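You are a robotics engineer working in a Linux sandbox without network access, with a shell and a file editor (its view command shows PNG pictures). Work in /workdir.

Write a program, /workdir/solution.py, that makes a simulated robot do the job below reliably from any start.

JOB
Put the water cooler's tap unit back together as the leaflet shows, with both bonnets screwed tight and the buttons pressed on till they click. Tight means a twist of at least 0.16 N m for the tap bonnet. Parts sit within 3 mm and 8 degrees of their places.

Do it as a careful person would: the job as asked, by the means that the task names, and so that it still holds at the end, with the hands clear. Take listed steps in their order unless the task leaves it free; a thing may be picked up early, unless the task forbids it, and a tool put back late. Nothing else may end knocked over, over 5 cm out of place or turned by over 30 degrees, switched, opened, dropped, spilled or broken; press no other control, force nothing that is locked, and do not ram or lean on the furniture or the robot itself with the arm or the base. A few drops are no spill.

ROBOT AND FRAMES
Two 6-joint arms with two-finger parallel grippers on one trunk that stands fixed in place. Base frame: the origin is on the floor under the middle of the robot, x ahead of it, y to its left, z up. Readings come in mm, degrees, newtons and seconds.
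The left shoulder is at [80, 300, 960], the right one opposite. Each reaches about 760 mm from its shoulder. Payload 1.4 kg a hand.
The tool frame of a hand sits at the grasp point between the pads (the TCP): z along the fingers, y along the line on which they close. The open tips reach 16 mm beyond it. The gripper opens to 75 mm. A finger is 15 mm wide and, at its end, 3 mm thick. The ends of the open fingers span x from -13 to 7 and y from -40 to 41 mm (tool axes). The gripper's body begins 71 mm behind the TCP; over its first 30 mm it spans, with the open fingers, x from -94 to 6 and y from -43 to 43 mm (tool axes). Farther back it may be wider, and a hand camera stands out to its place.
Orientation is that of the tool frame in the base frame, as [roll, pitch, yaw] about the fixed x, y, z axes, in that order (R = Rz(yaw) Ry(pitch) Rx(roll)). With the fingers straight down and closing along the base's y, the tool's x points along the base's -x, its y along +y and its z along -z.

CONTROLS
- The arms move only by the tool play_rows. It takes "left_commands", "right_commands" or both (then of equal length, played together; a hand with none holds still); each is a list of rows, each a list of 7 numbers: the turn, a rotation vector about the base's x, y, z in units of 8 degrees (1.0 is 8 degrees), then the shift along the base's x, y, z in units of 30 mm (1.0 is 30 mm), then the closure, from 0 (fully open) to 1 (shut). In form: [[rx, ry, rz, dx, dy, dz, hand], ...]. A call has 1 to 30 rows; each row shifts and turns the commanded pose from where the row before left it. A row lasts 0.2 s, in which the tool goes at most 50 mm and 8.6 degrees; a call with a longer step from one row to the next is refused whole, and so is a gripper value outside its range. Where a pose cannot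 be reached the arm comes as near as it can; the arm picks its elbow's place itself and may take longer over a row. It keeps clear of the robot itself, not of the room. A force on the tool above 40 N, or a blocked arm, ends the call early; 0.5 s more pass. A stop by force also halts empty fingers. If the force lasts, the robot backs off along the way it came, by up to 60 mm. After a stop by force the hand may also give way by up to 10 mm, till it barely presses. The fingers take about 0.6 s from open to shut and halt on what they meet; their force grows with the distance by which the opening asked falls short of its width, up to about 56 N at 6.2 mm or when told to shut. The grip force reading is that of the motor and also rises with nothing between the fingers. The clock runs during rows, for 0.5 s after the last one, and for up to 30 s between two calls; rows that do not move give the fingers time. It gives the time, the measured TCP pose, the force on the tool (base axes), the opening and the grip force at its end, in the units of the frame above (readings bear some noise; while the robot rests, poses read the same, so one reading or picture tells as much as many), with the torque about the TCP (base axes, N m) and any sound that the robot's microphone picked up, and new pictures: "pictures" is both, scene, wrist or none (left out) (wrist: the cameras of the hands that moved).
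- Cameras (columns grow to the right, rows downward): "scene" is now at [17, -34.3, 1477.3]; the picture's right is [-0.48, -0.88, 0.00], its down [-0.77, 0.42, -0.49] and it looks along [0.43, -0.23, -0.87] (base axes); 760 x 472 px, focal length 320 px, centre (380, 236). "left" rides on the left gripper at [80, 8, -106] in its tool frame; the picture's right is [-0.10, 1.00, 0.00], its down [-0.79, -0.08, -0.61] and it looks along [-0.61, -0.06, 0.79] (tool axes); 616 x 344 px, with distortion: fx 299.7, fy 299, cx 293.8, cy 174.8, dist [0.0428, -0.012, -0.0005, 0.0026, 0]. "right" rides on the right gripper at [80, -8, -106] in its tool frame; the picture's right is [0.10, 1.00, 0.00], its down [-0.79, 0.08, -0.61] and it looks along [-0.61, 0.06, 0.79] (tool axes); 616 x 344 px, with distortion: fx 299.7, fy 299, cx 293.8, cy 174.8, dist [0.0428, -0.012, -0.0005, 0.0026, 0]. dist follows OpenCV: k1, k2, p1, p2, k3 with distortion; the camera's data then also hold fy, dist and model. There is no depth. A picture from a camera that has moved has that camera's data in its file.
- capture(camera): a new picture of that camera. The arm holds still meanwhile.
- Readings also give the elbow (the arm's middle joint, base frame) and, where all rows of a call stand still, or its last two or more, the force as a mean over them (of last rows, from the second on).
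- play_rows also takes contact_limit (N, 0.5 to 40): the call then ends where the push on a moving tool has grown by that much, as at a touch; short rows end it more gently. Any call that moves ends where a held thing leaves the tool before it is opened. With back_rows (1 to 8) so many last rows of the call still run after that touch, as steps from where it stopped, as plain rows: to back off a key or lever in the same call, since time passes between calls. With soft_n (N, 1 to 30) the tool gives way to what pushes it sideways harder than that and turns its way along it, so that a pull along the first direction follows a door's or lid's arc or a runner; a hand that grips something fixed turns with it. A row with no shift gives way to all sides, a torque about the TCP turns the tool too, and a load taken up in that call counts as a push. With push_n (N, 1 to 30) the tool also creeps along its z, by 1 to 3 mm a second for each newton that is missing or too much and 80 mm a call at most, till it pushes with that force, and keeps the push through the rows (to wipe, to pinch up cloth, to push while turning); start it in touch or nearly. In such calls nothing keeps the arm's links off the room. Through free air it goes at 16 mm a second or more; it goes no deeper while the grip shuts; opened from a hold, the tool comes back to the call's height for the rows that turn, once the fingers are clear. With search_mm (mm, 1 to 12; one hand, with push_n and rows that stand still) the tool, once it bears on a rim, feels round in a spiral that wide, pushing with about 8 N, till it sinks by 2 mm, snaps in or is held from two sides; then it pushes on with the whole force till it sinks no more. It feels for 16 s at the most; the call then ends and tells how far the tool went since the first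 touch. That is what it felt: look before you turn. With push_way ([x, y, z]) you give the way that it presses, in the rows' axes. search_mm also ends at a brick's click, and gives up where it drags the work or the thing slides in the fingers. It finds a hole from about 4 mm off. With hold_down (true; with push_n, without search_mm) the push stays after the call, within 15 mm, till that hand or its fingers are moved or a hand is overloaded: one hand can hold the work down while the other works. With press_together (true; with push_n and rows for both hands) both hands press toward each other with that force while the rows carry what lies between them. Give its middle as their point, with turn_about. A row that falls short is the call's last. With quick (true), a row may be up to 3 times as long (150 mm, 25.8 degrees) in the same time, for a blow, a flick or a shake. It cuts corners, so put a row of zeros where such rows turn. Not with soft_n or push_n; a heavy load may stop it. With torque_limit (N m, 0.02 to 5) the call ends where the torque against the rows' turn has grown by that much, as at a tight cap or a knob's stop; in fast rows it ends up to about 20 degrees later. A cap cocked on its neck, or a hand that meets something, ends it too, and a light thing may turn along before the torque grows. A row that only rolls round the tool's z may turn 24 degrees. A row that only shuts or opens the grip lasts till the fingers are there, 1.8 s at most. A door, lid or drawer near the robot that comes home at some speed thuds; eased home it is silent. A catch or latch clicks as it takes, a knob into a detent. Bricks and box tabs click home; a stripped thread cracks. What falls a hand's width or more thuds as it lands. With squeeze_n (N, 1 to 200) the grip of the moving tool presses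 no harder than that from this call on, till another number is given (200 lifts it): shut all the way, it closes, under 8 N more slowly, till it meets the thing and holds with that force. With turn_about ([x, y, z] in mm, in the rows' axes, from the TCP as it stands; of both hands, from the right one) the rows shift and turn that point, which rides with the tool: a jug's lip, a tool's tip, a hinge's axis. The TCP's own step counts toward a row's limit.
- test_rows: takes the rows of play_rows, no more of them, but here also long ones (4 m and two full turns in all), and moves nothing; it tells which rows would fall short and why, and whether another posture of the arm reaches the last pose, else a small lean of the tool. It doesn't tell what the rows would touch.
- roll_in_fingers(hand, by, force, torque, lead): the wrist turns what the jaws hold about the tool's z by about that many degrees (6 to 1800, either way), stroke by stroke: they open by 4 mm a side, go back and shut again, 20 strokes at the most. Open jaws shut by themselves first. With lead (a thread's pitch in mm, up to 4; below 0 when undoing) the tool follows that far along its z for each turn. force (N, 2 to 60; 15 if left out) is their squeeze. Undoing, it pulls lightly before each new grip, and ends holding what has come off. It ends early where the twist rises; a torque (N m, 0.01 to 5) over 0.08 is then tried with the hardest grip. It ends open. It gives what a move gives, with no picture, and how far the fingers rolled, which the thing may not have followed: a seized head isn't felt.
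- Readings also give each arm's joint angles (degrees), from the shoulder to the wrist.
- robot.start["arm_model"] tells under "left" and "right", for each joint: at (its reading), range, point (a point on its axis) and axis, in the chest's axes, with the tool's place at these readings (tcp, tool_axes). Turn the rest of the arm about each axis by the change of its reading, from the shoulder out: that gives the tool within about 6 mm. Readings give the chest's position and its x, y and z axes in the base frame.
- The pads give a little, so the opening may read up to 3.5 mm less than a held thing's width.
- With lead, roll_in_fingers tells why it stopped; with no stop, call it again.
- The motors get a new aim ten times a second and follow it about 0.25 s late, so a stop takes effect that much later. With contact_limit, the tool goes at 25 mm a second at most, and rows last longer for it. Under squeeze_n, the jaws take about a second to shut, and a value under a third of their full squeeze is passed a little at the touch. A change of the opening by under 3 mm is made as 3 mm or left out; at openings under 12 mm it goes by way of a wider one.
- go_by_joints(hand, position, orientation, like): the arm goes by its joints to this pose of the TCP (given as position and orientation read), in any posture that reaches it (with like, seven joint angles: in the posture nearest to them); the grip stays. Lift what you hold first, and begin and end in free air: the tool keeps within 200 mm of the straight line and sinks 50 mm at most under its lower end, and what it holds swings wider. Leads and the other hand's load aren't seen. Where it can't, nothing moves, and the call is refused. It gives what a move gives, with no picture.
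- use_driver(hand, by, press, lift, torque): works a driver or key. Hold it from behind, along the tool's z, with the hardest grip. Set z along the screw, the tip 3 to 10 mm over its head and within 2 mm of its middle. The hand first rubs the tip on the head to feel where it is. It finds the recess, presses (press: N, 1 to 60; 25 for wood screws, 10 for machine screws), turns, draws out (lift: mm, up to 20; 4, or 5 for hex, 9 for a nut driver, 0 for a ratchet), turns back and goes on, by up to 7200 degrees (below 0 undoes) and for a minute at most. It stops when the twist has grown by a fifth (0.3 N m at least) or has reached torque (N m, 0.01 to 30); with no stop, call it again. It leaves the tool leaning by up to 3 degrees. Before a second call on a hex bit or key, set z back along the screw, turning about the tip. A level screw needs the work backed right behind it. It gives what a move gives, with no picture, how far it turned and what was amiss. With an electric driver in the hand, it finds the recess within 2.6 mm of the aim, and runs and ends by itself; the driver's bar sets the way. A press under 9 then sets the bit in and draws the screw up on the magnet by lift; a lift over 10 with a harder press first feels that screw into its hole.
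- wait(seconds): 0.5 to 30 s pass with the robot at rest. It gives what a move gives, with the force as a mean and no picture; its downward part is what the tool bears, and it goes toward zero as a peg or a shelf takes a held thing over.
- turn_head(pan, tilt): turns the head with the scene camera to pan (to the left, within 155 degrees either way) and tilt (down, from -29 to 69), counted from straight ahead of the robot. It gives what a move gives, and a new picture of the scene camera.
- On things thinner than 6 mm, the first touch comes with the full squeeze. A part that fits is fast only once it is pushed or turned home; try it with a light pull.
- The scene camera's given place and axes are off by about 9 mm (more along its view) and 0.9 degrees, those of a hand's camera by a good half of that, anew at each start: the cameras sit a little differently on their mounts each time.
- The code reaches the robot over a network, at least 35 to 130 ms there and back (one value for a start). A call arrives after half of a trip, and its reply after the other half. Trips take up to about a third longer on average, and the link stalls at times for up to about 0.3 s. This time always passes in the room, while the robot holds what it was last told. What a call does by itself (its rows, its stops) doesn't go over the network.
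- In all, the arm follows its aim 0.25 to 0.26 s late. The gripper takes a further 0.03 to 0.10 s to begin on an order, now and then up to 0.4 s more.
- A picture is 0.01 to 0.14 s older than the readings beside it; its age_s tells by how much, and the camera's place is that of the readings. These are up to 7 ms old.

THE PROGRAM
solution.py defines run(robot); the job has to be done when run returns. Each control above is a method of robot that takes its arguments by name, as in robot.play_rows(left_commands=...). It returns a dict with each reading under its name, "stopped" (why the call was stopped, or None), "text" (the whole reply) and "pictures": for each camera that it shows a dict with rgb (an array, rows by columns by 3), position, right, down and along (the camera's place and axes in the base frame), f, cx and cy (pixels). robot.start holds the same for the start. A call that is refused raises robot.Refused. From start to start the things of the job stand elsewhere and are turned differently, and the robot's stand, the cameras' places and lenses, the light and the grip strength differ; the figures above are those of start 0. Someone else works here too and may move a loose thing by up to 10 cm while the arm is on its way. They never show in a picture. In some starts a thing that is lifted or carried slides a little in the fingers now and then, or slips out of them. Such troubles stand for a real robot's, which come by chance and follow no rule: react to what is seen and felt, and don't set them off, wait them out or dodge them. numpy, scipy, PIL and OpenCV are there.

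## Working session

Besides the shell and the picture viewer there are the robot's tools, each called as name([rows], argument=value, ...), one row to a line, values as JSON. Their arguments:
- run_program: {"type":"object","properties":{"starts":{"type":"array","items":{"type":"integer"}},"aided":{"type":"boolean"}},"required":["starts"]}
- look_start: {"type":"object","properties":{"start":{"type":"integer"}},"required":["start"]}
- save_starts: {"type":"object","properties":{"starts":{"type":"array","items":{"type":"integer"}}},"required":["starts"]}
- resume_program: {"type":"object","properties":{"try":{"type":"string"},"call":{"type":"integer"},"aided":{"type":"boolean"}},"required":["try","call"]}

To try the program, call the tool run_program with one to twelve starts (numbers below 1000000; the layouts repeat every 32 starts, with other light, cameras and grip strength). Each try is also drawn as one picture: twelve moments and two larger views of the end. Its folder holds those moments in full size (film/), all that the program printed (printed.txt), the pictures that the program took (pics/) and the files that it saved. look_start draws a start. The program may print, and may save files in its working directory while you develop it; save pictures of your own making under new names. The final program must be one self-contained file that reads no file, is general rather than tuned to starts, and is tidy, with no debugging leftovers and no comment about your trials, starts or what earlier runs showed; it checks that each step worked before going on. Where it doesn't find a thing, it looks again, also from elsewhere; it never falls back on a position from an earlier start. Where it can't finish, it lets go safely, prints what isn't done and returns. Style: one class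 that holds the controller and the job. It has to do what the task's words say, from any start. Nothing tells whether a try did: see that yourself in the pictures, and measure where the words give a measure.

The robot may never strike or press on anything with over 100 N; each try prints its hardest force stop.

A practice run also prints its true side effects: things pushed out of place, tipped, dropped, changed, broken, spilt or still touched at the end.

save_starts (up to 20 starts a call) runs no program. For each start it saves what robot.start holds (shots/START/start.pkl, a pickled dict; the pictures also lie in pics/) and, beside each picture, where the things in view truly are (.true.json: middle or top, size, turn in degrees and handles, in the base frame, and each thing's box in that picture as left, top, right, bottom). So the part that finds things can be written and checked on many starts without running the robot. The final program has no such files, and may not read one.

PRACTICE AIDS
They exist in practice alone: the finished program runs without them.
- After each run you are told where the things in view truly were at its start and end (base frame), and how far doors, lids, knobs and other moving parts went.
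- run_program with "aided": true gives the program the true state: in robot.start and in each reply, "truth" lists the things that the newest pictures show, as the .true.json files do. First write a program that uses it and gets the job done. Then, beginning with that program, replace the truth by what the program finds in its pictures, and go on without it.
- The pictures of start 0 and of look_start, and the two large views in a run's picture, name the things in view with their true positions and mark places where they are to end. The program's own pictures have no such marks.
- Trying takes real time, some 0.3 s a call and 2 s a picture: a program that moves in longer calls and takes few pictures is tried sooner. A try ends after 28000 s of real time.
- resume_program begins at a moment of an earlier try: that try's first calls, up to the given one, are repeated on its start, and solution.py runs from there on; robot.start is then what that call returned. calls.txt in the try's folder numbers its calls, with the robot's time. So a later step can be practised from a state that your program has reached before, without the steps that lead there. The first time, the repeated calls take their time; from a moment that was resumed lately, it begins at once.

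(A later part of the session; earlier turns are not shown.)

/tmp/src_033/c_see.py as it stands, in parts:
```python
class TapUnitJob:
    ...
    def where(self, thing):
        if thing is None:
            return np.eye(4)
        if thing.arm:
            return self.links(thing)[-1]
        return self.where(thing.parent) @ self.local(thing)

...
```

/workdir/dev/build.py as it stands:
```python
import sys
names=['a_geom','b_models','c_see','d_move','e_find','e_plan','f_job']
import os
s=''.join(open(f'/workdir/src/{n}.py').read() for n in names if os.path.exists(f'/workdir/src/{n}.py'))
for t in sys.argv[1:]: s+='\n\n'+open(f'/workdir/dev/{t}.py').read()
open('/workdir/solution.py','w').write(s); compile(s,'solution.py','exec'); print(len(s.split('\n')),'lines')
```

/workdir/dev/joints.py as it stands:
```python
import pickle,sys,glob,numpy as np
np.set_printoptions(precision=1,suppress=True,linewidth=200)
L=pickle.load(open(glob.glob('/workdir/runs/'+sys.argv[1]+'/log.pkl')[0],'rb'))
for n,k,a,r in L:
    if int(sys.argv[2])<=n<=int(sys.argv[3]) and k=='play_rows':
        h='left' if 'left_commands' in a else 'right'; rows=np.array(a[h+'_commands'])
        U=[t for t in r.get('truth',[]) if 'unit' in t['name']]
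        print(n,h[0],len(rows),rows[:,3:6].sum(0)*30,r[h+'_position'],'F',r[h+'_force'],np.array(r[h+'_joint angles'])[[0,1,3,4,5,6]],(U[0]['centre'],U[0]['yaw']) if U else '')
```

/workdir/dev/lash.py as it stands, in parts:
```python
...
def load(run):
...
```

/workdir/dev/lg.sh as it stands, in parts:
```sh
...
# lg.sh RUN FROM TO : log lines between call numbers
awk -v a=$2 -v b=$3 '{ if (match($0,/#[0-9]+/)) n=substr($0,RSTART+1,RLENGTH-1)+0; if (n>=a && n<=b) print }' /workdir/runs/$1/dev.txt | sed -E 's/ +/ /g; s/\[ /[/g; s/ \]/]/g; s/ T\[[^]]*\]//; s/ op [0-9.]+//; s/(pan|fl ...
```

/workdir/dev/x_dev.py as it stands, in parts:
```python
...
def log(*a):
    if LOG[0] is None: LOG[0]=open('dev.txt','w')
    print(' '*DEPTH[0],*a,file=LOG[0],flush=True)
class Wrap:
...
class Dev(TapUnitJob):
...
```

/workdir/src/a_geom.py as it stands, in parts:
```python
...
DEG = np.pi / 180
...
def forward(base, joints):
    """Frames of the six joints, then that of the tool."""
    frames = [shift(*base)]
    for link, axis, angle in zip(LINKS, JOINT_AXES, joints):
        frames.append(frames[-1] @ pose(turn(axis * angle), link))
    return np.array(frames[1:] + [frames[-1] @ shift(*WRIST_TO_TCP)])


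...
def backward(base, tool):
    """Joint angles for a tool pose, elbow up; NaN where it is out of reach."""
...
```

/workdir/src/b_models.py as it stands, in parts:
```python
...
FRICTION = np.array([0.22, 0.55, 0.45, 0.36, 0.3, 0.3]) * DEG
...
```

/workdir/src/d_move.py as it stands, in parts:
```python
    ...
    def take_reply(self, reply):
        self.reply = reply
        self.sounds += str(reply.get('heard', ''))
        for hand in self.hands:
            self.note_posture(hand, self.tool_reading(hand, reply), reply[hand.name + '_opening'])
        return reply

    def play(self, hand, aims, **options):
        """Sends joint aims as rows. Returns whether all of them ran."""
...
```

```bash
cd /workdir; for s in 97 99 102 105 107; do echo == $s; grep -E "DROP|drops|FAILED|!#|confirm True" runs/034_start$s/dev.txt | sed -E 's/ +/ /g; s/\[ /[/g; s/; the commanded pose.*//; s/\[.0\..*\] ([a-z ]+@)/\1/' | cut -c1-130 | head -${N:-32}; done
```

```text
== 97
 drops [('seal', -1), ('bonnet', 1), ('pan', 0), ('spring', 1)]
 confirm True bonnet@mat [-57.1 -176.5 17.4] ax[-53.1 21.5] y158.0 d[-0.5 0.2 0.4] t90
 confirm True bonnet@mat [-24.8 133.6 17.4] ax[-52.2 23.7] y155.5 d[0.2 0.2 0.4] t90
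 DROP ('pan', 0) 7 of 37 [-170.6 169.9 35. ]
 confirm True [] pan@mat [-167.5 166.4 0.3] ax[-0.2 -0.5] y10.8 d[-0.3 -0.6 0.3] t0
 DROP ('seal', -1) 14 of 48 [-245.8 -342.3 204.5]
 !#684 heard: thud, thud, thud, thud
 !#685 heard: thud
 confirm True seal@mat [22.5 -232.3 -0. ] ax[0. 0.] y-3.8 d[22.5 -284.2 -166.1] t0
 confirm True seal@mat [22.6 -232.3 -0. ] ax[0. 0.] y-1.1 d[22.7 -284.3 -166.1] t0
 confirm True seal@mat [22.5 -232.1 -0. ] ax[0. 0.] y3.9 d[22.6 -284.1 -166.1] t0
 FAILED seal -1
 !#1693 stopped in row 4 (right hand): the held thing left the tool
 confirm True plunger@mat [179.4 -243.9 -0. ] ax[0. 0.] y1.3 d[-0.3 -0.2 0.4] t0
 confirm True plunger@mat [87.8 105.8 10.6] ax[6.1 56.4] y-96.1 d[91.8 79.6 -196.1] t0
 confirm True plunger@mat [87.9 103. 10.6] ax[5.9 56.4] y-96.0 d[91.7 76.8 -196.1] t0
 confirm True plunger@mat [87.7 138.5 10.6] ax[6. 56.4] y-96.1 d[91.6 112.3 -196.1] t0
 confirm True plunger@mat [87.6 158.5 10.6] ax[6.5 -56.4] y96.6 d[91.6 80.3 -196.1] t0
 confirm True plunger@mat [87.4 104.2 10.6] ax[6.6 56.3] y-96.7 d[91.6 78.1 -196.1] t0
 confirm True plunger@mat [88.1 102.3 10.6] ax[5.5 56.5] y-95.6 d[91.8 76.2 -196.1] t0
 confirm True plunger@mat [87.2 153.1 10.6] ax[7. -56.3] y97.1 d[91.6 75. -196.1] t0
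 confirm True plunger@mat [87.6 159.1 10.6] ax[6.4 -56.4] y96.5 d[91.7 80.9 -196.1] t0
 FAILED plunger -1
 DROP ('spring', 1) 7 of 51 [44.5 183.5 94. ]
 !#2153 heard: thud
 confirm True spring@mat [43.8 184. 0.2] ax[0. 0.] y-0.1 d[-0.1 -0.1 0.8] t0
 !#2249 heard: thud
 FAILED spring -1
 DROP ('bonnet', 1) 9 of 47 [-68.4 -146.6 150.3]
 !#2434 heard: thud
 confirm True bonnet@mat [-71.2 -148.3 17.4] ax[-53.2 21.2] y158.3 d[-0.2 0.7 -0.6] t90
 !#2693 stopped in row 17 (right hand): the torque grew by the amount asked
== 99
 drops [('float', 0), ('plunger', 1), ('spring', -1), ('pan', 0)]
 confirm True grille@mat [-158.2 -105.2 10.4] ax[0.2 0.2] y0.0 d[-0.2 -1. -0.1] t0
 confirm True bonnet@mat [13.9 257.3 17.4] ax[0. 57.3] y90.0 d[-0.2 -1.4 0.4] t90
 confirm True bonnet@mat [-207.2 -252.4 17.4] ax[-44.5 -36.1] y-140.9 d[-0.2 -0.7 0.4] t90
 confirm True spring@mat [82.4 -164.5 0.2] ax[0. 0.] y-1.0 d[0.2 -0.3 0.7] t0
 DROP ('pan', 0) 12 of 49 [-202.9 153.8 65. ]
 confirm True [] pan@mat [-197.4 149.1 -0.6] ax[-0.8 1.2] y135.3 d[-0.9 -0.5 -0.6] t0
 DROP ('float', 0) 10 of 69 [38.2 -302.3 100.3]
 !#149 heard: thud
 confirm True float@mat [37.1 -301. -0. ] ax[0. 0.] y-3.4 d[0. -1.1 -0.2] t0
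 DROP ('plunger', 1) 7 of 51 [-127.2 268.9 67.4]
 confirm True plunger@mat [-124.1 266.2 0. ] ax[0. 0.] y1.5 d[-1. -1. 0.5] t0
 DROP ('spring', -1) 4 of 56 [62.8 -179.9 73.9]
 confirm True spring@mat [63.4 -179. 0.2] ax[0. 0.] y-1.7 d[-0.5 -1.4 0.8] t0
 !#944 stopped in row 21 (left hand): the torque grew by the amount asked
 !#954 stopped in row 3 (left hand): the torque grew by the amount asked
 !#1224 stopped in row 29 (left hand): the torque grew by the amount asked
 !#1233 stopped in row 3 (left hand): the torque grew by the amount asked
 !#1269 heard: snap
 !#1329 heard: snap
== 102
 drops [('plunger', 1), ('spring', -1), ('spring', 1), ('pan', 0)]
 confirm True bonnet@mat [80.4 318.4 17.4] ax[-54.8 -16.7] y-163.1 d[-0.2 -0. 0.4] t90
 confirm True bonnet@mat [50.8 -334. 17.4] ax[56.6 8.7] y8.7 d[-0.2 0.7 0.4] t90
 DROP ('pan', 0) 6 of 67 [-146. 144.8 52.1]
 confirm True [] pan@mat [-141.8 140. -7.5] ax[-5.2 -0.5] y3.0 d[-0.4 0.4 -7.6] t0
 DROP ('plunger', 1) 9 of 33 [-102.5 2.4 114.4]
 !#822 heard: thud
 confirm True plunger@mat [-101.6 2.4 0. ] ax[0. 0.] y1.9 d[-0.3 -0.2 0.5] t0
 DROP ('spring', 1) 12 of 58 [-31. 160.4 178.8]
 !#978 heard: thud
 confirm True spring@mat [-24.7 164.2 6.4] ax[54. 19.1] y19.4 d[0. 1.3 0.4] t90
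 DROP ('spring', -1) 5 of 83 [-50.9 163. 99.7]
 confirm True spring@mat [55.9 169.5 6.4] ax[53.4 -20.9] y-21.4 d[2.2 -0.5 -1.6] t0
 confirm True spring@mat [61.5 167.7 0.2] ax[0. 0.] y-1.6 d[-0.2 0.8 0.8] t0
 !#1378 stopped in row 10 (right hand): the torque grew by the amount asked
 !#1389 stopped in row 4 (right hand): the torque grew by the amount asked
 !#1670 stopped in row 9 (right hand): the torque grew by the amount asked
 !#1680 stopped in row 9 (right hand): the torque grew by the amount asked
 !#1734 heard: snap
 !#1786 heard: snap
== 105
 drops [('seal', -1), ('seal', 1), ('spring', -1), ('plunger', 1)]
 confirm True float@mat [-200.7 -254.5 0. ] ax[0. 0.] y1.0 d[0.5 -0. -0.1] t0
 confirm True bonnet@mat [38.8 139.2 17.3] ax[29.3 49.2] y59.3 d[0.9 -0.3 0.3] t90
 confirm True bonnet@mat [26. -416.1 17.4] ax[10.6 56.3] y79.3 d[1.6 -0.8 0.4] t90
 !#203 stopped in row 28 (right hand): the held thing left the tool
 confirm True grille@mat [-229.4 -114.3 0. ] ax[-0. 0.5] y103.7 d[0.9 -0.2 -0.5] t0
 DROP ('seal', 1) 3 of 55 [-105.6 47.7 69.1]
 confirm True seal@mat [-104.9 49.1 0. ] ax[0. 0.] y-0.5 d[1.3 0.1 -0.1] t0
 DROP ('seal', -1) 10 of 55 [-9.2 -221.1 107.2]
 !#387 heard: thud
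 confirm True seal@mat [-10.9 -220.4 -0. ] ax[0. 0.] y1.2 d[0.9 -0.7 -0.1] t0
 DROP ('plunger', 1) 2 of 57 [-19.6 -141.4 57.6]
 confirm True plunger@mat [-20. -141.4 0. ] ax[0. 0.] y1.9 d[0.7 -0.7 0.5] t0
 DROP ('spring', -1) 2 of 39 [-96.6 -59.8 59. ]
 confirm True spring@mat [-91.1 4.3 6.4] ax[13. -55.8] y-76.8 d[0.5 -0.5 0.4] t90
 !#1010 stopped in row 8 (right hand): the torque grew by the amount asked
 !#1021 stopped in row 3 (right hand): the torque grew by the amount asked
 !#1299 stopped in row 26 (left hand): the torque grew by the amount asked
 !#1318 stopped in row 3 (left hand): the torque grew by the amount asked
 !#1329 stopped in row 6 (left hand): the torque grew by the amount asked
 !#1352 stopped in row 4 (right hand): the held thing left the tool
 confirm True blue button@mat [-75.1 197.5 -0. ] ax[0. 0.] y-2.2 d[-2.6 1.9 0.3] t0
 !#1406 heard: snap
 !#1449 heard: snap
== 107
 drops [('float', 0), ('pan', 0), ('plunger', 1), ('grille', 0)]
 confirm True bonnet@mat [-58.2 -160.3 17.4] ax[-57.3 -0.1] y-179.9 d[1.3 -1.2 0.4] t90
 confirm True bonnet@mat [-19.4 241.3 17.4] ax[-55.7 -13.4] y-166.5 d[0.8 -0.9 0.4] t90
 DROP ('pan', 0) 7 of 71 [-171.5 264.2 71.5]
 confirm True [] pan@mat [-168.6 261.8 0.5] ax[-0.1 -0.2] y6.5 d[1. -0.8 0.5] t0
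 DROP ('float', 0) 2 of 38 [12.2 -196.2 59.7]
 confirm True float@mat [54.6 -121.5 10.9] ax[-29.1 -49.4] y-120.5 d[1. -1.5 -0.1] t90
 confirm True float@mat [54.7 -121.5 10.9] ax[-29.2 -49.3] y-120.7 d[1.2 -1.4 -0.1] t90
 confirm True float@mat [54.6 -121.6 10.9] ax[-29.3 -49.3] y-120.7 d[1.3 -1.5 -0.1] t90
 confirm True float@mat [54.2 -121.3 10.9] ax[-27.1 -50.5] y-118.2 d[1.4 -1.4 -0.1] t90
 confirm True float@mat [54.6 -121.7 10.9] ax[-29.1 -49.3] y-120.6 d[1.4 -1.6 -0.1] t90
 confirm True float@mat [54.6 -121.6 10.9] ax[-29. -49.4] y-120.4 d[1.5 -1.5 -0.1] t90
 confirm True float@mat [54.5 -121.4 10.9] ax[-28.5 -49.7] y-119.8 d[1.5 -1.3 -0.1] t90
 confirm True float@mat [54.5 -121.6 10.9] ax[-28.8 -49.6] y-120.1 d[1.5 -1.5 -0.1] t90
 confirm True float@mat [54.3 -121.3 10.9] ax[-27.9 -50.1] y-119.1 d[1.5 -1.3 -0.1] t90
 confirm True float@mat [54.5 -121.5 10.9] ax[-28.6 -49.6] y-120.0 d[1.5 -1.4 -0.1] t90
 confirm True float@mat [54.6 -121.1 10.9] ax[-26.7 -50.7] y-117.7 d[2. -1.2 -0.1] t90
 confirm True float@mat [54.3 -121.3 10.9] ax[-27.6 -50.2] y-118.8 d[1.5 -1.4 -0.1] t90
 confirm True float@mat [54.2 -121.3 10.9] ax[-27.1 -50.5] y-118.2 d[1.6 -1.3 -0.1] t90
 FAILED float 0
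 DROP ('grille', 0) 5 of 88 [-163.6 -99.6 50.6]
 confirm True grille@mat [-166.1 -97.6 10. ] ax[-0. 0.3] y2.1 d[1.9 -1.1 -0.5] t0
 DROP ('plunger', 1) 2 of 39 [-104. 7. 58.4]
 confirm True plunger@mat [-104.2 6.9 -0. ] ax[0. 0.] y1.5 d[1.1 -0.7 0.4] t0
 !#1011 stopped in row 9 (right hand): the torque grew by the amount asked
 !#1020 stopped in row 4 (right hand): the torque grew by the amount asked
 !#1267 stopped in row 6 (right hand): the torque grew by the amount asked
 !#1277 stopped in row 4 (right hand): the torque grew by the amount asked
 !#1322 heard: snap
 !#1377 heard: snap
```

```bash
cd /workdir; grep -h -B4 "did not reach" runs/034_start{99,105,97}/dev.txt | sed -E 's/ +/ /g; s/\[ /[/g; s/ \]/]/g; s/ T\[[^]]*\]//; s/ op [0-9.]+//' | cut -c1-130 | head -75
```

```text
 #830 L un84 bo94 bonnet@unit [-0.4 53.1 174.8] ax[0. 0.4] y-0.0 d[-0.1 1.3 -0.2] t0
 settle 1 [0.1 -0.6 0.3 1.2 -0.2 0.] 
 #833 L un64 un85 bo85 bonnet@unit [-0.3 52.5 174.8] ax[-0. 0.2] y0.0 d[-0.1 0.6 -0.2] t0
 settle 5 [0.3 0.4 0.2 -2.2 1.9 -6.] FAIL
 TROUBLE #838 the hand did not reach the bonnet
--
 #1087 L un88 bo97 bonnet@unit [-0.1 -51.9 175.7] ax[0.3 0.3] y-0.0 d[1.1 0.2 0.7] t0
 settle 4 [0.1 0.1 -0.5 -0.1 -0.2 -4.1] FAIL
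 #1093 L un79 bo99 bonnet@unit [-0.2 -52.1 175.5] ax[0.3 0.2] y-0.0 d[1.1 0. 0.5] t0
 settle 3 [-1. 1.2 -0.9 -1.4 1.9 -5.9] FAIL
 TROUBLE #1096 the hand did not reach the bonnet
--
 #48 R un99 pa89 pan@mat [-168.9 173.5 0.1] ax[0. 0.] y1.4 d[1.3 0.4 0.1] t0
 settle 2 [-0.2 0.4 0.5 -0.7 -1.4 0.9] 
 #52 R un99 pa82 pan@mat [-168.8 173.7 0.1] ax[0. 0.] y1.4 d[1.4 0.7 0.1] t0
 settle 2 [-0.8 0.5 0.3 -1.7 -1.9 -3.6] FAIL
 TROUBLE #54 the hand did not reach the pan
--
 settle 1 [-0.2 -0.4 -0.1 0.6 -0.9 0.5] 
 #1062 R un88 bo79 bonnet@mat [-159.1 80.5 17.4] ax[57.3 -0.2] y89.8 d[-0.1 -0.9 0.4] t90
 #1064 R un90 bo79 bonnet@mat [-159.2 80.5 17.4] ax[57.3 -0.3] y89.7 d[-0.2 -0.9 0.4] t90
 settle 3 [-0.5 -0.1 -1.1 -2. -2.3 -3.1] FAIL
 TROUBLE #1067 the hand did not reach the bonnet
--
 #373 L un99 fl98 float@mat [-53.5 -311.8 0.] ax[0. 0.] y-0.6 d[-0.4 -1.2 -0.1] t0
 settle 1 [0.1 -0.1 0.2 0.4 -0.7 1.2] 
 #376 L un99 fl91 float@mat [-53.6 -312. 0.] ax[0. 0.] y-1.1 d[-0.5 -1.5 -0.1] t0
 settle 2 [1.6 0.9 -0.1 -1.8 2.1 -3.4] FAIL
 TROUBLE #378 the hand did not reach the float
--
 #3118 L un38 un99 gr98 grey button@mat [-94.9 -381.9 0.1] ax[0. 0.] y0.8 d[-0.4 -0.6 0.5] t0
 settle 2 [-0.1 0.2 -0.1 2.2 -3.2 5.3] FAIL
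 #3122 L un99 gr92 grey button@mat [-95.4 -381.9 0.1] ax[0. 0.] y0.6 d[-0.9 -0.6 0.4] t0
 settle 2 [-0.1 -0.1 0.1 2.7 -4. 7.3] FAIL
 TROUBLE #3125 the hand did not reach the grey button
--
 #3828 R un86 gr96 grey button@mat [49.4 -341.7 -0.1] ax[0. 0.] y9.3 d[-2.7 -0.8 0.3] t0
 settle 2 [0.2 -3.8 -0.5 4.6 -0.1 5.2] FAIL
 #3832 R un87 gr98 grey button@mat [49.7 -341.7 -0.1] ax[0. 0.] y9.2 d[-2.4 -0.7 0.2] t0
 settle 3 [1.1 -3. 0.7 3.6 0.2 5.] FAIL
 TROUBLE #3836 the hand did not reach the grey button
--
 #3850 R un96 gr98 grey button@mat [52. -341.3 -0.1] ax[0. 0.] y9.4 d[-0.2 -0.4 0.2] t0
 settle 4 [1. -2.2 -0.4 -1.2 -1.5 0.3] 
 #3856 R un98 gr92 grey button@mat [52.1 -341.3 -0.1] ax[0. 0.] y9.5 d[-0. -0.3 0.2] t0
 settle 5 [0.2 -0.2 -0.4 -1.1 -3.3 -1.] FAIL
 TROUBLE #3861 the hand did not reach the grey button
 PLAN grey button -1 right grasp 7 lean 53 rating 13.3 to [0. -52.1 221.3] [0. 0. 1.] 3s
 > take #3864
 #3868 R un99 gr94 grey button@mat [52.7 -341.3 -0.2] ax[0. 0.] y9.4 d[0.5 -0.3 0.2] t0
 settle 2 [-6.1 -1.8 -1.6 -2.9 -16.1 0.4] FAIL
 TROUBLE #3871 the hand did not reach the grey button
 PLAN grey button -1 right grasp 7 lean 53 rating 13.2 to [0. -52.1 221.3] [0. 0. 1.] 3s
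 > take #3874
 #3878 R un99 gr94 grey button@mat [52.7 -341.3 -0.1] ax[0. 0.] y9.4 d[0.6 -0.3 0.2] t0
 settle 2 [-8.4 -1.7 -2.8 -3.1 -20.5 2.5] FAIL
 TROUBLE #3881 the hand did not reach the grey button
 PLAN grey button -1 right grasp 5 lean 42 rating 13.1 to [0. -52.1 221.3] [0. 0. 1.] 3s
 > take #3884
 #3888 R un99 gr92 grey button@mat [52.6 -341.3 -0.1] ax[0. 0.] y9.4 d[0.5 -0.3 0.2] t0
 settle 2 [-7.5 0.8 -3.4 -7.3 -23.3 -1.6] FAIL
 TROUBLE #3891 the hand did not reach the grey button
 PLAN grey button -1 right grasp 5 lean 42 rating 12.9 to [-0. -52.1 221.3] [0. 0. 1.] 3s
 > take #3893
 #3897 R un99 gr93 grey button@mat [52.6 -341.1 -0.1] ax[0. 0.] y9.4 d[0.5 -0.1 0.2] t0
 settle 2 [-11.9 6.6 -5.3 -10.2 -30.5 -1.4] FAIL
 TROUBLE #3900 the hand did not reach the grey button
 PLAN grey button -1 right grasp 5 lean 42 rating 12.8 to [0. -52.1 221.3] [0. 0. 1.] 3s
 > take #3902
 #3906 R un99 gr91 grey button@mat [52.7 -341.1 -0.1] ax[0. 0.] y9.4 d[0.6 -0.1 0.2] t0
 settle 2 [-13.9 13.9 -7.2 -9. -25.1 0.3] FAIL
 TROUBLE #3909 the hand did not reach the grey button
```

```bash
cd /workdir; cat > dev/lags.py <<'E'
import pickle,glob,sys,numpy as np
np.set_printoptions(precision=2,suppress=True,linewidth=200); DEG=np.pi/180
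for d in sorted(glob.glob('/workdir/runs/%s*'%sys.argv[1])):
    L=pickle.load(open(d+'/lags.pkl','rb'))
    if len(sys.argv)>2:
        for r in L:
            if int(sys.argv[2])<=r['n']<=int(sys.argv[3]): print(r['n'],r['hand'][0],int(r['learn']),'q',(r['q']/DEG).round(0),'span',r['span']/DEG*r['way'].round(),'err',r['err']/DEG,'sag',r['sag']/DEG)
        continue
    for h in('left','right'):
        E=np.array([np.where(abs(r['way'])>.9,r['err']*r['way'],np.nan) for r in L if r['hand']==h and r['learn'] and r['done'] and r['span'].max()<3*DEG])/DEG
        print(d[-8:],h[0],len(E),'bias',np.nanmedian(E,0),'mad',np.nanmedian(abs(E),0),'p90',np.nanpercentile(abs(E),90,0),'fr',np.median([r['fr'] for r in L if r['hand']==h],0)/DEG)
E
python3 dev/lags.py 034
```

```text
start102 l 186 bias [ 0.09  0.04  0.08 -0.03  0.07  0.01] mad [0.09 0.13 0.24 0.21 0.15 0.1 ] p90 [0.14 0.42 0.53 0.54 0.62 0.25] fr [0.21 0.66 0.42 0.43 0.41 0.29]
start102 r 254 bias [ 0.04 -0.01  0.04  0.01  0.04  0.01] mad [0.1  0.12 0.28 0.25 0.15 0.13] p90 [0.14 0.39 0.7  0.62 0.3  0.33] fr [0.25 0.9  0.39 0.32 0.32 0.3 ]
start105 l 98 bias [-0.09 -0.01  0.06 -0.01 -0.04 -0.01] mad [0.09 0.12 0.14 0.21 0.1  0.11] p90 [0.14 0.41 1.26 0.49 0.32 0.33] fr [0.21 0.8  0.45 0.37 0.38 0.25]
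start105 r 226 bias [-0.01  0.04  0.    0.01  0.02 -0.03] mad [0.06 0.12 0.26 0.2  0.13 0.13] p90 [0.19 0.31 0.55 0.49 0.29 0.33] fr [0.2  0.82 0.41 0.44 0.4  0.27]
start107 l 100 bias [ 0.07  0.04  0.05 -0.03 -0.05 -0.01] mad [0.07 0.11 0.31 0.23 0.1  0.11] p90 [0.12 0.38 0.54 0.69 0.2  0.23] fr [0.21 0.7  0.36 0.35 0.22 0.28]
start107 r 188 bias [-0.03 -0.03 -0.   -0.05  0.05  0.01] mad [0.09 0.13 0.28 0.24 0.13 0.11] p90 [0.16 0.3  0.65 0.57 0.35 0.29] fr [0.18 0.7  0.44 0.29 0.32 0.27]
_start97 l 190 bias [ 0.03  0.14  0.21 -0.04  0.03  0.01] mad [0.08 0.2  0.35 0.23 0.16 0.12] p90 [0.19 0.44 0.94 0.5  0.46 0.29] fr [0.22 0.81 0.52 0.31 0.38 0.31]
_start97 r 692 bias [ 0.28  0.02  0.04  0.02  0.   -0.  ] mad [0.28 0.15 0.32 0.25 0.14 0.13] p90 [0.68 0.39 0.8  0.66 0.38 0.27] fr [0.26 0.82 0.4  0.36 0.32 0.26]
_start99 l 210 bias [ 0.01  0.07 -0.02 -0.01 -0.02 -0.01] mad [0.03 0.15 0.37 0.25 0.12 0.12] p90 [0.11 0.26 0.82 0.53 0.31 0.26] fr [0.28 0.78 0.41 0.4  0.35 0.25]
_start99 r 113 bias [ 0.01  0.09 -0.01 -0.04 -0.01 -0.01] mad [0.05 0.14 0.25 0.21 0.14 0.1 ] p90 [0.05 0.35 0.54 0.47 0.35 0.18] fr [0.25 0.79 0.4  0.44 0.32 0.31]
```

```bash
cd /workdir; python3 dev/lags.py 034_start99 828 838; python3 dev/joints.py 034_start99 828 838; python3 dev/lags.py 034_start99 1084 1096;  python3 dev/lags.py 034_start105 45 54; python3 dev/joints.py 034_start105 45 54
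```

```text
829 l 1 q [-37.  44.  59.  33. -44. -38.] span [  2.58   0.3    8.24 -12.49   1.02   2.61] err [ 0.03 -0.54  1.45 -1.34 -0.11  0.32] sag [ 0.21  0.61 -1.55 -0.22  0.2   0.08]
831 l 1 q [-36.  46.  61.  29. -43. -37.] span [ 1.06  1.56  2.15 -4.39  0.69  1.15] err [-0.09  0.06  0.22 -0.13 -0.01 -0.02] sag [ 0.22  0.33 -1.06 -0.72  0.18  0.22]
832 l 1 q [-36.  46.  61.  30. -42. -37.] span [0.   0.   0.   0.32 0.45 0.  ] err [-0.    0.09 -0.1  -0.22 -0.12  0.02] sag [ 0.19  0.35 -0.97 -0.75  0.19  0.2 ]
834 l 1 q [-36.  46.  61.  28. -43. -37.] span [ 0.    1.03  0.   -1.09 -0.71  0.  ] err [-0.    0.36  0.11  0.65 -0.06  0.02] sag [ 0.19  0.35 -0.97 -0.82  0.16  0.2 ]
835 l 1 q [-36.  46.  62.  28. -43. -37.] span [0.   0.   0.84 0.   0.   0.  ] err [-0.    0.   -0.45  0.37 -0.07 -0.04] sag [ 0.19  0.46 -0.97 -0.65  0.14  0.2 ]
836 l 1 q [-36.  46.  61.  27. -43. -36.] span [ 0.    0.   -0.3   0.    0.    0.51] err [-0.    0.06  0.18  0.34  0.1  -0.19] sag [ 0.19  0.46 -1.11 -0.65  0.14  0.2 ]
837 l 1 q [-36.  46.  62.  27. -43. -36.] span [ 0.    0.    0.42  0.    0.   -0.21] err [-0.    0.04 -0.49  0.66 -0.14 -0.13] sag [ 0.19  0.46 -1.06 -0.65  0.14  0.14]
838 l 1 q [-36.  46.  61.  28. -43. -36.] span [ 0.    0.   -0.51  0.77  0.    0.  ] err [-0.   -0.05  1.11 -0.35 -0.02  0.1 ] sag [ 0.19  0.46 -1.21 -0.65  0.14  0.1 ]
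829 l 7 [ 28.   16.7 -31.7] [578.2, 27.2, 972.1] F [-0.5, 0.3, 0.2] [ 37.1  44.3  59.   33.3 133.7  38. ] ([610.0, -20.0, 829.0], -90.0)
831 l 4 [ 10.3   5.  -18.9] [589.0, 33.1, 953.1] F [-1.2, 0.0, 0.2] [ 35.9  45.9  60.8  29.2 132.9  36.9] ([610.0, -20.0, 829.0], -90.0)
832 l 1 [-2.  -3.1 10.1] [586.8, 32.1, 952.1] F [-1.8, 1.1, 0.1] [ 36.   45.8  60.8  29.8 132.4  36.9] ([610.0, -20.0, 829.0], -90.0)
834 l 2 [  4.8   1.3 -11.5] [591.9, 30.6, 951.1] F [-0.4, 0.7, 0.5] [ 36.   46.4  60.8  28.  133.1  36.9] ([610.0, -20.0, 829.0], -90.0)
835 l 2 [-4.1  0.3  0.6] [589.1, 32.0, 944.0] F [-1.4, 0.5, -0.5] [ 36.   46.4  61.9  27.7 133.   36.9] ([610.0, -20.0, 829.0], -90.0)
836 l 1 [ 4.1 -3.2 10.1] [590.9, 30.5, 948.7] F [0.7, 0.5, 0.0] [ 36.   46.3  61.4  27.4 133.   36.1] ([610.0, -20.0, 829.0], -90.0)
837 l 1 [-3.4  1.5 -8.5] [590.2, 31.1, 944.4] F [0.6, -1.1, -0.1] [ 36.   46.3  62.3  26.8 133.   36.2] ([610.0, -20.0, 829.0], -90.0)
838 l 1 [ 2.5 -1.5  7.8] [591.8, 29.6, 951.4] F [-1.7, 2.0, -0.6] [ 36.   46.4  60.8  27.7 133.   36.3] ([610.0, -20.0, 829.0], -90.0)
1084 l 1 q [-50.  56.  37.  37. -55. -36.] span [-17.67  43.47 -86.05  88.65 -65.26 -36.61] err [-0.05  0.3  -0.28  0.54 -0.58  0.68] sag [-0.03 -0.32 -0.09 -0.41  0.04 -0.04]
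1086 l 1 q [-47.  59.  41.  29. -53. -34.] span [ 2.49  2.24  4.79 -8.59  1.79  3.03] err [-0.04  0.02 -0.07  0.07  0.05  0.3 ] sag [-0.06 -0.19 -0.3  -0.14 -0.27  0.25]
1088 l 1 q [-46.  61.  41.  26. -52. -32.] span [ 1.05  1.64  1.5  -4.3   0.81  1.7 ] err [ 0.04 -0.55  0.58 -1.15  0.01  0.24] sag [-0.08 -0.19 -0.34 -0.09 -0.26  0.37]
1089 l 1 q [-46.  61.  40.  26. -53. -32.] span [ 0.    0.   -0.66  0.   -0.2   0.  ] err [-0.    0.1   0.68 -0.52  0.22  0.01] sag [-0.06 -0.4  -0.12 -0.34 -0.26  0.46]
1090 l 1 q [-46.  61.  41.  25. -53. -33.] span [ 0.    0.    1.07 -1.02  0.   -0.17] err [-0.   -0.06 -0.33  0.47 -0.09  0.36] sag [-0.06 -0.4   0.04 -0.34 -0.19  0.46]
1091 l 1 q [-46.  61.  40.  26. -53. -32.] span [ 0.    0.   -0.51  0.65  0.    0.44] err [-0.    0.08  0.39 -0.69  0.04  0.08] sag [-0.06 -0.4  -0.07 -0.19 -0.19  0.57]
1092 l 1 q [-46.  61.  40.  26. -53. -32.] span [ 0.    0.    0.58 -0.87  0.    0.  ] err [-0.   -0.08  1.09 -1.03  0.03  0.14] sag [-0.06 -0.4   0.05 -0.35 -0.19  0.59]
1094 l 1 q [-46.  63.  39.  25. -54. -31.] span [ 0.    1.63  0.   -2.24 -1.41  1.04] err [-0.   -0.48  0.57 -0.3  -0.07  0.04] sag [-0.06 -0.4   0.22 -0.52 -0.19  0.59]
1095 l 1 q [-46.  63.  39.  25. -54. -31.] span [ 0.    0.   -0.56  0.69  0.    0.  ] err [-0.    0.   -0.48  0.41 -0.01 -0.12] sag [-0.06 -0.56  0.22 -0.62 -0.21  0.6 ]
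1096 l 1 q [-46.  63.  38.  25. -54. -31.] span [ 0.    0.   -0.33  0.    0.    0.52] err [-0.    0.01  0.92 -0.08 -0.03 -0.  ] sag [-0.06 -0.56  0.07 -0.49 -0.21  0.6 ]
46 r 1 q [ 62.  56.  62.  46.  -8. -26.] span [ 0.47  3.73  2.74 -6.88 -0.32  0.62] err [-0.13  0.07  0.45 -0.63 -0.29 -0.23] sag [ 0.09  0.2  -0.47  0.52  0.12  0.09]
47 r 1 q [ 62.  56.  62.  45.  -8. -27.] span [ 0.    0.    0.58 -0.73  0.   -0.37] err [-0.    0.03  0.    0.03 -0.03  0.05] sag [ 0.04  0.21 -0.3   0.26  0.12  0.01]
49 r 1 q [ 62.  59.  63.  43.  -9. -26.] span [ 0.21  2.13  0.94 -3.27 -0.24  0.66] err [-0.11 -0.05 -0.43 -0.22 -0.01  0.06] sag [ 0.04  0.21 -0.3   0.27  0.12  0.03]
50 r 1 q [ 62.  59.  61.  43.  -8. -26.] span [ 0.    0.   -0.59  0.    0.29  0.  ] err [-0.   -0.1   0.74 -0.32 -0.13 -0.14] sag [-0.    0.19 -0.46  0.18  0.1   0.06]
51 r 1 q [ 62.  59.  62.  42.  -8. -26.] span [ 0.    0.    0.59 -0.27  0.    0.17] err [-0.    0.06 -0.42  0.89 -0.01 -0.26] sag [-0.    0.19 -0.3   0.18  0.05  0.06]
53 r 1 q [ 62.  59.  63.  41.  -9. -26.] span [ 0.    0.    1.61 -1.81 -0.45  0.  ] err [-0.01  0.36  0.17  0.07 -0.05 -0.16] sag [-0.    0.19 -0.43  0.34  0.05 -0.02]
54 r 1 q [ 62.  59.  63.  41.  -8. -26.] span [ 0.    0.    0.94 -0.69  0.    0.  ] err [-0.   -0.01  0.82 -0.51 -0.18  0.07] sag [-0.    0.19 -0.38  0.36  0.02 -0.02]
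46 r 8 [ -3.9   5.5 -44.8] [298.3, 153.8, 802.0] F [0.7, -0.6, 1.4] [ 61.8  56.1  61.9  46.   81.7 -26.5] 
47 r 1 [ 4.  -0.2  3.4] [299.6, 153.6, 800.3] F [0.4, 0.0, -0.1] [ 61.7  56.1  62.5  45.2  81.7 -26.9] 
49 r 4 [ -4.6   4.4 -25.7] [295.3, 155.8, 775.9] F [-0.2, -0.2, -0.1] [ 62.1  59.   62.6  42.9  81.4 -26.4] 
50 r 1 [6.3 3.4 9.8] [299.8, 159.8, 781.0] F [0.5, -1.1, -0.4] [ 62.   59.   61.5  43.1  81.9 -26.3] 
51 r 1 [-1.4 -2.6 -4.3] [299.3, 159.4, 777.7] F [0.5, 1.5, -0.1] [ 62.   58.9  62.4  42.   81.8 -25.9] 
53 r 2 [-0.4  2.5 -6.4] [299.8, 162.1, 775.3] F [-0.6, -0.7, -0.8] [ 61.9  59.2  62.6  40.9  81.4 -26. ] 
54 r 1 [ 0.4 -0.8 -0.2] [300.1, 161.8, 774.2] F [0.8, 0.4, -0.1] [ 62.   59.1  63.   40.5  81.6 -26. ] 
```

```bash
cd /workdir; cat > /tmp/an.py <<'E'
import pickle,glob,sys,numpy as np
np.set_printoptions(precision=2,suppress=True,linewidth=200); DEG=np.pi/180
L=pickle.load(open('/workdir/runs/034_start99/lags.pkl','rb'))
prev=None
for r in L:
    if 829<=r['n']<=862 or 1086<=r['n']<=1110:
        if r['hand']=='left':
            print(r['n'],'aim',r['aim'][1:4]/DEG,'q',r['q'][1:4]/DEG,'lag',(r['aim']-r['q'])[1:5]/DEG,'mv',(r['q']-r['q0'])[1:5]/DEG,'want',(r['span']/DEG*r['way'].round())[1:4])
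E
python3 /tmp/an.py
```

```text
829 aim [45.26 59.37 31.57] q [44.39 58.88 33.39] lag [ 0.87  0.48 -1.82  0.5 ] mv [  0.66   6.79 -11.21   1.07] want [  0.3    8.24 -12.49]
831 aim [47.02 60.67 27.89] q [45.87 60.84 29.11] lag [ 1.15 -0.16 -1.22  0.55] mv [ 1.58  1.93 -4.3   0.67] want [ 1.56  2.15 -4.39]
832 aim [46.22 59.86 29.09] q [45.73 60.94 29.63] lag [ 0.49 -1.07 -0.54  0.43] mv [-0.15  0.1   0.53  0.56] want [0.   0.   0.32]
834 aim [47.94 59.73 27.59] q [46.47 60.59 28.12] lag [ 1.48 -0.86 -0.53 -0.23] mv [ 0.71 -0.11 -1.76 -0.65] want [ 1.03  0.   -1.09]
835 aim [46.93 61.15 27.47] q [46.41 61.87 27.75] lag [ 0.52 -0.72 -0.28  0.08] mv [-0.06  1.28 -0.37  0.06] want [0.   0.84 0.  ]
836 aim [46.87 59.83 27.1 ] q [46.35 61.39 27.39] lag [ 0.52 -1.56 -0.29  0.25] mv [-0.06 -0.49 -0.36 -0.11] want [ 0.  -0.3  0. ]
837 aim [46.81 61.35 26.75] q [46.31 62.3  26.73] lag [ 0.5  -0.95  0.02  0.  ] mv [-0.04  0.91 -0.66  0.14] want [0.   0.42 0.  ]
838 aim [46.77 60.07 27.15] q [46.43 60.68 27.83] lag [ 0.34 -0.61 -0.68  0.12] mv [ 0.12 -1.62  1.1   0.02] want [ 0.   -0.51  0.77]
839 aim [42.68 55.77 35.75] q [43.02 57.09 35.65] lag [-0.34 -1.32  0.09 -0.23] mv [-3.41 -3.59  7.83 -1.45] want [-3.31 -3.44  8.43]
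841 aim [29.23 75.75 20.12] q [29.66 75.86 20.82] lag [-0.44 -0.1  -0.7   0.53] mv [-13.38  18.83 -14.88  11.83] want [-13.42  19.34 -14.59]
843 aim [35.85 77.4  13.13] q [34.5  78.02 13.4 ] lag [ 1.35 -0.62 -0.27  0.41] mv [ 4.71  2.54 -7.71  1.74] want [ 4.81  2.2  -7.18]
845 aim [38.77 76.69 10.55] q [37.5  77.75 11.27] lag [ 1.27 -1.06 -0.72  0.36] mv [ 2.92  0.13 -2.48  0.69] want [ 2.88 -0.   -2.68]
846 aim [37.94 76.88 10.04] q [37.47 77.69 11.09] lag [ 0.47 -0.81 -1.05 -0.24] mv [-0.03 -0.06 -0.19 -0.25] want [ 0.    0.   -0.62]
848 aim [39.87 76.68  8.86] q [38.58 77.71  9.73] lag [ 1.29 -1.04 -0.87 -0.2 ] mv [ 1.11  0.17 -1.46 -0.54] want [ 1.09  0.   -1.5 ]
849 aim [39.03 76.84  8.5 ] q [38.48 77.76  8.9 ] lag [ 0.55 -0.91 -0.4   0.06] mv [-0.1   0.04 -0.83  0.03] want [ 0.    0.   -0.38]
850 aim [38.93 76.88  9.09] q [38.49 77.68  9.08] lag [ 0.44 -0.8   0.01  0.09] mv [ 0.01 -0.07  0.18  0.  ] want [0.   0.   0.43]
851 aim [38.94 76.81  9.35] q [38.51 77.62  9.13] lag [ 0.43 -0.81  0.22  0.11] mv [ 0.02 -0.06  0.05 -0.02] want [0.   0.   0.38]
852 aim [38.96 76.75  9.63] q [38.55 77.63  9.88] lag [ 0.4  -0.88 -0.25  0.18] mv [ 0.04  0.01  0.75 -0.08] want [0.   0.   0.46]
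854 aim [41.44 78.44 15.  ] q [38.7  77.68  9.94] lag [2.74 0.76 5.06 1.73] mv [0.15 0.11 0.05 0.16] want [0. 0. 0.]
855 aim [50.75 61.05 32.71] q [46.5 62.6 26.8] lag [ 4.25 -1.55  5.92 -1.98] mv [  7.8  -15.09  16.86  81.29] want [ 14.74 -28.84  31.76]
856 aim [46.95 61.73 26.45] q [46.06 63.25 25.68] lag [ 0.89 -1.52  0.78 -0.16] mv [-0.45  0.65 -1.12  0.26] want [0. 0. 0.]
858 aim [39.67 76.59  9.51] q [38.43 77.83  9.39] lag [ 1.24 -1.25  0.13 -0.15] mv [ -7.55  14.42 -16.31 -80.71] want [ 13.44 -25.55  28.13]
860 aim [38.94 76.64 10.05] q [38.35 77.84  9.76] lag [ 0.59 -1.21  0.29  0.03] mv [-0.17  0.36  0.11 -0.48] want [0.   0.   0.35]
862 aim [41.31 78.57 15.43] q [38.61 77.67 10.24] lag [2.7  0.9  5.19 1.54] mv [ 0.16 -0.01  0.16  0.43] want [0. 0. 0.]
1086 aim [59.22 40.98 28.14] q [58.54 40.88 28.6 ] lag [ 0.68  0.1  -0.46  0.15] mv [ 2.22  4.87 -8.69  1.74] want [ 2.24  4.79 -8.59]
1088 aim [60.98 42.02 24.2 ] q [60.87 41.31 25.85] lag [ 0.11  0.71 -1.65  0.13] mv [ 2.21  0.92 -3.16  0.81] want [ 1.64  1.5  -4.3 ]
1089 aim [60.48 39.97 25.51] q [60.71 39.97 26.36] lag [-0.24  0.   -0.85 -0.42] mv [-0.16 -1.34  0.51 -0.42] want [ 0.   -0.66  0.  ]
1090 aim [60.32 41.54 24.5 ] q [60.84 41.37 24.87] lag [-0.52  0.17 -0.38 -0.28] mv [ 0.12  1.4  -1.49  0.09] want [ 0.    1.07 -1.02]
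1091 aim [60.44 40.39 25.77] q [60.7  40.48 26.21] lag [-0.26 -0.09 -0.45 -0.15] mv [-0.14 -0.89  1.34 -0.04] want [ 0.   -0.51  0.65]
1092 aim [60.3  41.46 24.65] q [60.84 39.97 26.38] lag [-0.54  1.49 -1.73 -0.16] mv [ 0.14 -0.5   0.16 -0.03] want [ 0.    0.58 -0.87]
1094 aim [62.85 40.14 23.28] q [62.96 39.35 24.52] lag [-0.11  0.79 -1.24 -0.6 ] mv [ 2.19 -0.57 -1.95 -1.34] want [ 1.63  0.   -2.24]
1095 aim [62.39 38.58 25.07] q [62.96 39.27 24.8 ] lag [-0.56 -0.7   0.27 -0.22] mv [-0.   -0.08  0.27  0.01] want [ 0.   -0.56  0.69]
1096 aim [62.39 38.5  24.31] q [62.89 38.03 24.87] lag [-0.5   0.47 -0.56 -0.25] mv [-0.06 -1.25  0.07  0.04] want [ 0.   -0.33  0.  ]
1097 aim [58.36 35.18 33.23] q [59.19 36.43 32.88] lag [-0.83 -1.25  0.35 -0.9 ] mv [-3.7  -1.59  8.01 -1.56] want [-3.26 -2.65  8.31]
1099 aim [46.65 53.59 22.71] q [47.92 53.27 23.43] lag [-1.28  0.32 -0.72  0.18] mv [-11.46  17.22  -9.76   4.76] want [-11.4   16.89  -9.45]
1101 aim [52.35 53.74 15.71] q [51.95 53.64 17.11] lag [ 0.4   0.1  -1.4   0.44] mv [ 4.06  0.49 -6.42  1.64] want [ 4.25 -0.95 -6.98]
1102 aim [51.49 55.19 14.68] q [51.9  55.28 15.19] lag [-0.4  -0.09 -0.51  0.16] mv [-0.06  1.63 -1.91  0.42] want [ 0.    1.09 -1.29]
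1103 aim [51.44 54.29 15.9 ] q [51.82 55.23 15.71] lag [-0.38 -0.94  0.18 -0.14] mv [-0.08 -0.04  0.52  0.01] want [ 0.   -0.53  0.56]
1104 aim [51.36 54.95 14.02] q [51.86 54.83 15.09] lag [-0.51  0.12 -1.07 -0.06] mv [ 0.05 -0.41 -0.62 -0.07] want [ 0.    0.   -0.82]
1105 aim [51.4  54.55 15.94] q [51.79 54.98 16.12] lag [-0.39 -0.44 -0.17 -0.23] mv [-0.07  0.15  1.02  0.11] want [0.   0.   0.72]
1107 aim [54.93 53.06 12.52] q [54.49 53.25 13.83] lag [ 0.44 -0.19 -1.31  0.17] mv [ 2.59 -1.32 -2.61  0.88] want [ 2.76 -0.82 -2.92]
1108 aim [54.08 54.42 11.87] q [54.52 53.55 13.  ] lag [-0.44  0.86 -1.13 -0.03] mv [ 0.04  0.3  -0.83 -0.12] want [ 0.    0.95 -0.8 ]
1109 aim [54.12 54.66 12.39] q [54.48 54.29 13.04] lag [-0.36  0.37 -0.65 -0.19] mv [-0.04  0.73  0.04  0.03] want [0.   0.63 0.  ]
```

```bash
cd /workdir; cat > /tmp/an.py <<'E'
import pickle,glob,sys,numpy as np
np.set_printoptions(precision=2,suppress=True,linewidth=200); DEG=np.pi/180
for run in ('034_start99','034_start105','034_start107'):
    L=pickle.load(open('/workdir/runs/%s/log.pkl'%run,'rb'))
    for h in('left','right'):
        D1=[];D2=[]; last=None; stage=0
        for n,k,a,r in L:
            if h+'_joint angles' not in r: continue
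            q=np.array(r[h+'_joint angles'])[[0,1,3,4,5,6]]; p=np.array(r[h+'_position']); v=np.r_[q,p]
            moved=k=='play_rows' and h+'_commands' in a and np.abs(np.array(a[h+'_commands'])[:,:6]).max()>0
            if moved: stage=1
            elif stage==1: D1.append(v-last); stage=2
            elif stage==2: D2.append(v-last); stage=3
            last=v
        print(run,h,len(D1),'first',np.sqrt(np.mean(np.square(D1),0)),np.median(np.abs(D1),0),'\n   second',np.sqrt(np.mean(np.square(D2),0)),np.median(np.abs(D2),0))
L=pickle.load(open('/workdir/runs/034_start99/log.pkl','rb'))
for n,k,a,r in L:
    if 1084<=n<=1096: print(n,k,r.get('time_s'),r.get('left_position'),r.get('left_orientation'),r.get('left_joint angles'),r.get('left_force'), list(r.keys()) if k=='capture' and n<1086 else '')
E
python3 /tmp/an.py
```

```text
034_start99 left 113 first [0.07 0.08 0.22 0.34 0.2  0.27 0.76 0.67 0.9 ] [0.  0.  0.  0.  0.  0.  0.3 0.3 0.3] 
   second [0.06 0.09 0.06 0.06 0.12 0.11 0.51 0.2  0.52] [0.  0.  0.  0.  0.  0.  0.1 0.1 0.1]
034_start99 right 60 first [0.08 0.09 0.13 0.19 0.08 0.12 0.54 0.38 0.59] [0.   0.   0.   0.   0.   0.   0.2  0.15 0.25] 
   second [0.06 0.06 0.07 0.03 0.05 0.03 0.17 0.13 0.38] [0.  0.  0.  0.  0.  0.  0.1 0.  0.1]
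034_start105 left 71 first [0.07 0.12 0.28 0.35 0.15 0.16 0.48 0.46 0.67] [0.  0.  0.  0.  0.  0.  0.2 0.2 0.1] 
   second [0.03 0.03 0.05 0.02 0.02 0.02 0.17 0.1  0.23] [0.  0.  0.  0.  0.  0.  0.  0.  0.1]
034_start105 right 121 first [0.08 0.11 0.18 0.26 0.12 0.16 0.65 0.44 0.54] [0.  0.  0.  0.  0.  0.  0.3 0.3 0.2] 
   second [0.06 0.11 0.09 0.09 0.05 0.06 0.38 0.21 0.58] [0.  0.  0.  0.  0.  0.  0.  0.  0.1]
034_start107 left 43 first [0.06 0.05 0.11 0.21 0.07 0.06 0.49 0.5  0.47] [0.  0.  0.  0.  0.  0.  0.2 0.1 0.2] 
   second [0.03 0.05 0.06 0.07 0.03 0.06 0.23 0.14 0.23] [0.  0.  0.  0.  0.  0.  0.1 0.  0.1]
034_start107 right 132 first [0.07 0.07 0.16 0.28 0.23 0.16 0.65 0.59 0.74] [0.   0.   0.   0.   0.   0.   0.25 0.2  0.25] 
   second [0.08 0.06 0.1  0.14 0.05 0.05 0.21 0.24 0.48] [0.  0.  0.  0.  0.  0.  0.1 0.1 0.1]
1084 play_rows 1898.5 [548.2, -86.9, 1006.3] [-174.5, 68.4, -162.1] [49.6, 56.2, 0.0, 36.4, 37.1, 145.0, 36.4] [0.0, 1.9, -0.3] 
1085 capture None None None None None ['stopped', 'text', 'taken', 'truth']
1086 play_rows 1901.7 [575.1, -75.3, 969.1] [-176.1, 68.3, -163.1] [46.8, 58.5, 0.0, 40.8, 28.7, 143.2, 33.6] [0.1, 0.1, 0.5] 
1087 capture None None None None None 
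1088 play_rows 1903.6 [585.8, -70.9, 946.6] [-179.0, 67.9, -165.9] [45.7, 60.7, 0.0, 41.6, 25.6, 142.4, 32.1] [-1.0, 0.8, 0.4] 
1089 play_rows 1904.6 [586.7, -72.0, 956.6] [-177.0, 68.6, -163.8] [45.8, 60.7, 0.0, 39.9, 26.4, 142.7, 32.2] [-1.5, 1.1, -0.4] 
1090 play_rows 1905.6 [586.9, -73.2, 949.2] [-175.7, 68.5, -162.5] [45.8, 60.8, 0.0, 41.5, 24.8, 142.7, 32.7] [2.6, -2.8, -0.5] 
1091 play_rows 1906.5 [585.2, -73.0, 953.6] [-177.4, 68.4, -164.3] [45.9, 60.8, 0.0, 40.2, 26.4, 142.7, 32.4] [-1.4, 2.2, 0.1] 
1092 play_rows 1907.3 [586.3, -72.8, 955.1] [-176.6, 68.5, -163.4] [45.8, 60.8, 0.0, 40.1, 26.3, 142.7, 32.4] [1.6, -1.4, 1.3] 
1093 capture None None None None None 
1094 play_rows 1909.0 [591.4, -71.5, 942.4] [-179.4, 69.4, -165.2] [45.7, 63.0, 0.0, 39.3, 24.6, 144.1, 31.5] [-2.8, 2.3, -0.9] 
1095 play_rows 1909.9 [591.0, -71.1, 942.3] [179.8, 69.3, -166.0] [45.7, 62.9, 0.0, 39.3, 24.8, 144.0, 31.3] [1.2, -1.5, -0.3] 
1096 play_rows 1910.7 [592.3, -73.5, 951.1] [-178.5, 69.9, -164.7] [45.8, 62.9, 0.0, 38.0, 24.8, 144.1, 30.8] [1.6, -1.6, 0.5] 
```

```bash
cd /workdir; cat > dev/x_e5.py <<'E'
def run(robot):
    j=Dev(Wrap(robot)); h=j.hands[0]; rng=np.random.default_rng(0); out=[]
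    for P in ([0,35,42,30,-45,-30],[0,15,85,45,10,0]):
        q=np.array(P)*DEG; print(forward(h.shoulder,q)[-1,:3,3]); j.play(h,np.linspace(h.joints,q,25)[1:]); j.take_reply(robot.wait(seconds=1))
        for rows,pause in ((1,0),(1,2),(3,0),(3,2),(8,1)):
            for k in range(22):
                used=rng.random(6)<[.2,.4,.7,.7,.3,.3]; step=used*rng.uniform(.25,.9,6)*DEG*np.where(abs(h.joints-q)>DEG,np.sign(q-h.joints),rng.choice([-1,1],6))
                q0=h.joints.copy(); a0=backward(h.shoulder,h.command); aim=q0+step+np.sign(step)*FRICTION
                j.play(h,list(np.linspace(a0,aim,rows+1)[1:])+[aim]*pause); q1=h.joints.copy()
                j.take_reply(robot.wait(seconds=1)); out.append((P[2],rows,pause,step,a0,aim,q0,q1,h.joints.copy()))
    pickle.dump(out,open('exp.pkl','wb'))
E
python3 dev/build.py x_dev x_e5
```

```text
2258 lines
```

run_program(starts=[99], aided=true)

```text
start 99: the program ran to its end; ended at 708 s after 444 calls; force stops 0; side effects: none; picture: runs/035_start99/film.png
truly, at the start (base frame, mm): tap seal middle [509.0, 278.0, 751.0], turned 89.0 degrees; tap plunger middle [447.0, 260.0, 766.0], turned -39.0 degrees; tap spring middle [539.0, 167.0, 748.0], turned 172.0 degrees; tap seal middle [428.0, -245.0, 751.0], turned 59.0 degrees; tap plunger middle [633.0, -214.0, 766.0], turned 75.0 degrees; drip pan middle [436.0, 57.0, 752.0], turned 44.0 degrees; drip float middle [692.0, -293.0, 752.0], turned -91.0 degrees; drip grille middle [435.0, -125.0, 755.0], turned -90.0 degrees; tap bonnet middle [607.0, 261.0, 757.0], turned -90.0 degrees; blue tap button middle [646.0, 144.0, 748.0], turned 122.0 degrees; tap bonnet middle [368.0, -287.0, 757.0], turned 39.0 degrees; grey tap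 button middle [524.0, -151.0, 748.0], turned -98.0 degrees; cup tube middle [458.0, -515.0, 805.0], turned -90.0 degrees; cup tube middle [602.0, -515.0, 805.0], turned -90.0 degrees; yellow plug middle [439.0, 477.0, 745.0], turned -90.0 degrees; cooler tap unit middle [610.0, -20.0, 829.0], turned -90.0 degrees
truly, at the end (base frame, mm): tap seal middle [509.0, 278.0, 751.0], turned 89.0 degrees; tap plunger middle [447.0, 260.0, 766.0], turned -39.0 degrees; tap spring middle [539.0, 167.0, 748.0], turned 172.0 degrees; tap seal middle [428.0, -245.0, 751.0], turned 59.0 degrees; tap plunger middle [633.0, -214.0, 766.0], turned 75.0 degrees; drip pan middle [436.0, 57.0, 752.0], turned 44.0 degrees; drip float middle [692.0, -293.0, 752.0], turned -91.0 degrees; drip grille middle [435.0, -125.0, 755.0], turned -90.0 degrees; tap bonnet middle [607.0, 261.0, 757.0], turned -90.0 degrees; blue tap button middle [646.0, 144.0, 748.0], turned 122.0 degrees; tap bonnet middle [368.0, -287.0, 757.0], turned 39.0 degrees; grey tap button middle [524.0, -151.0, 748.0], turned -98.0 degrees; yellow plug middle [439.0, 477.0, 745.0], turned -90.0 degrees; cup tube middle [458.0, -515.0, 805.0], turned -90.0 degrees; yellow plug middle [439.0, 573.0, 745.0], turned -90.0 degrees; yellow lead middle [318.0, 525.0, 743.0]
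[ 643.5  402.  1192.8]
[ 500.3  271.1 1011.6]
```

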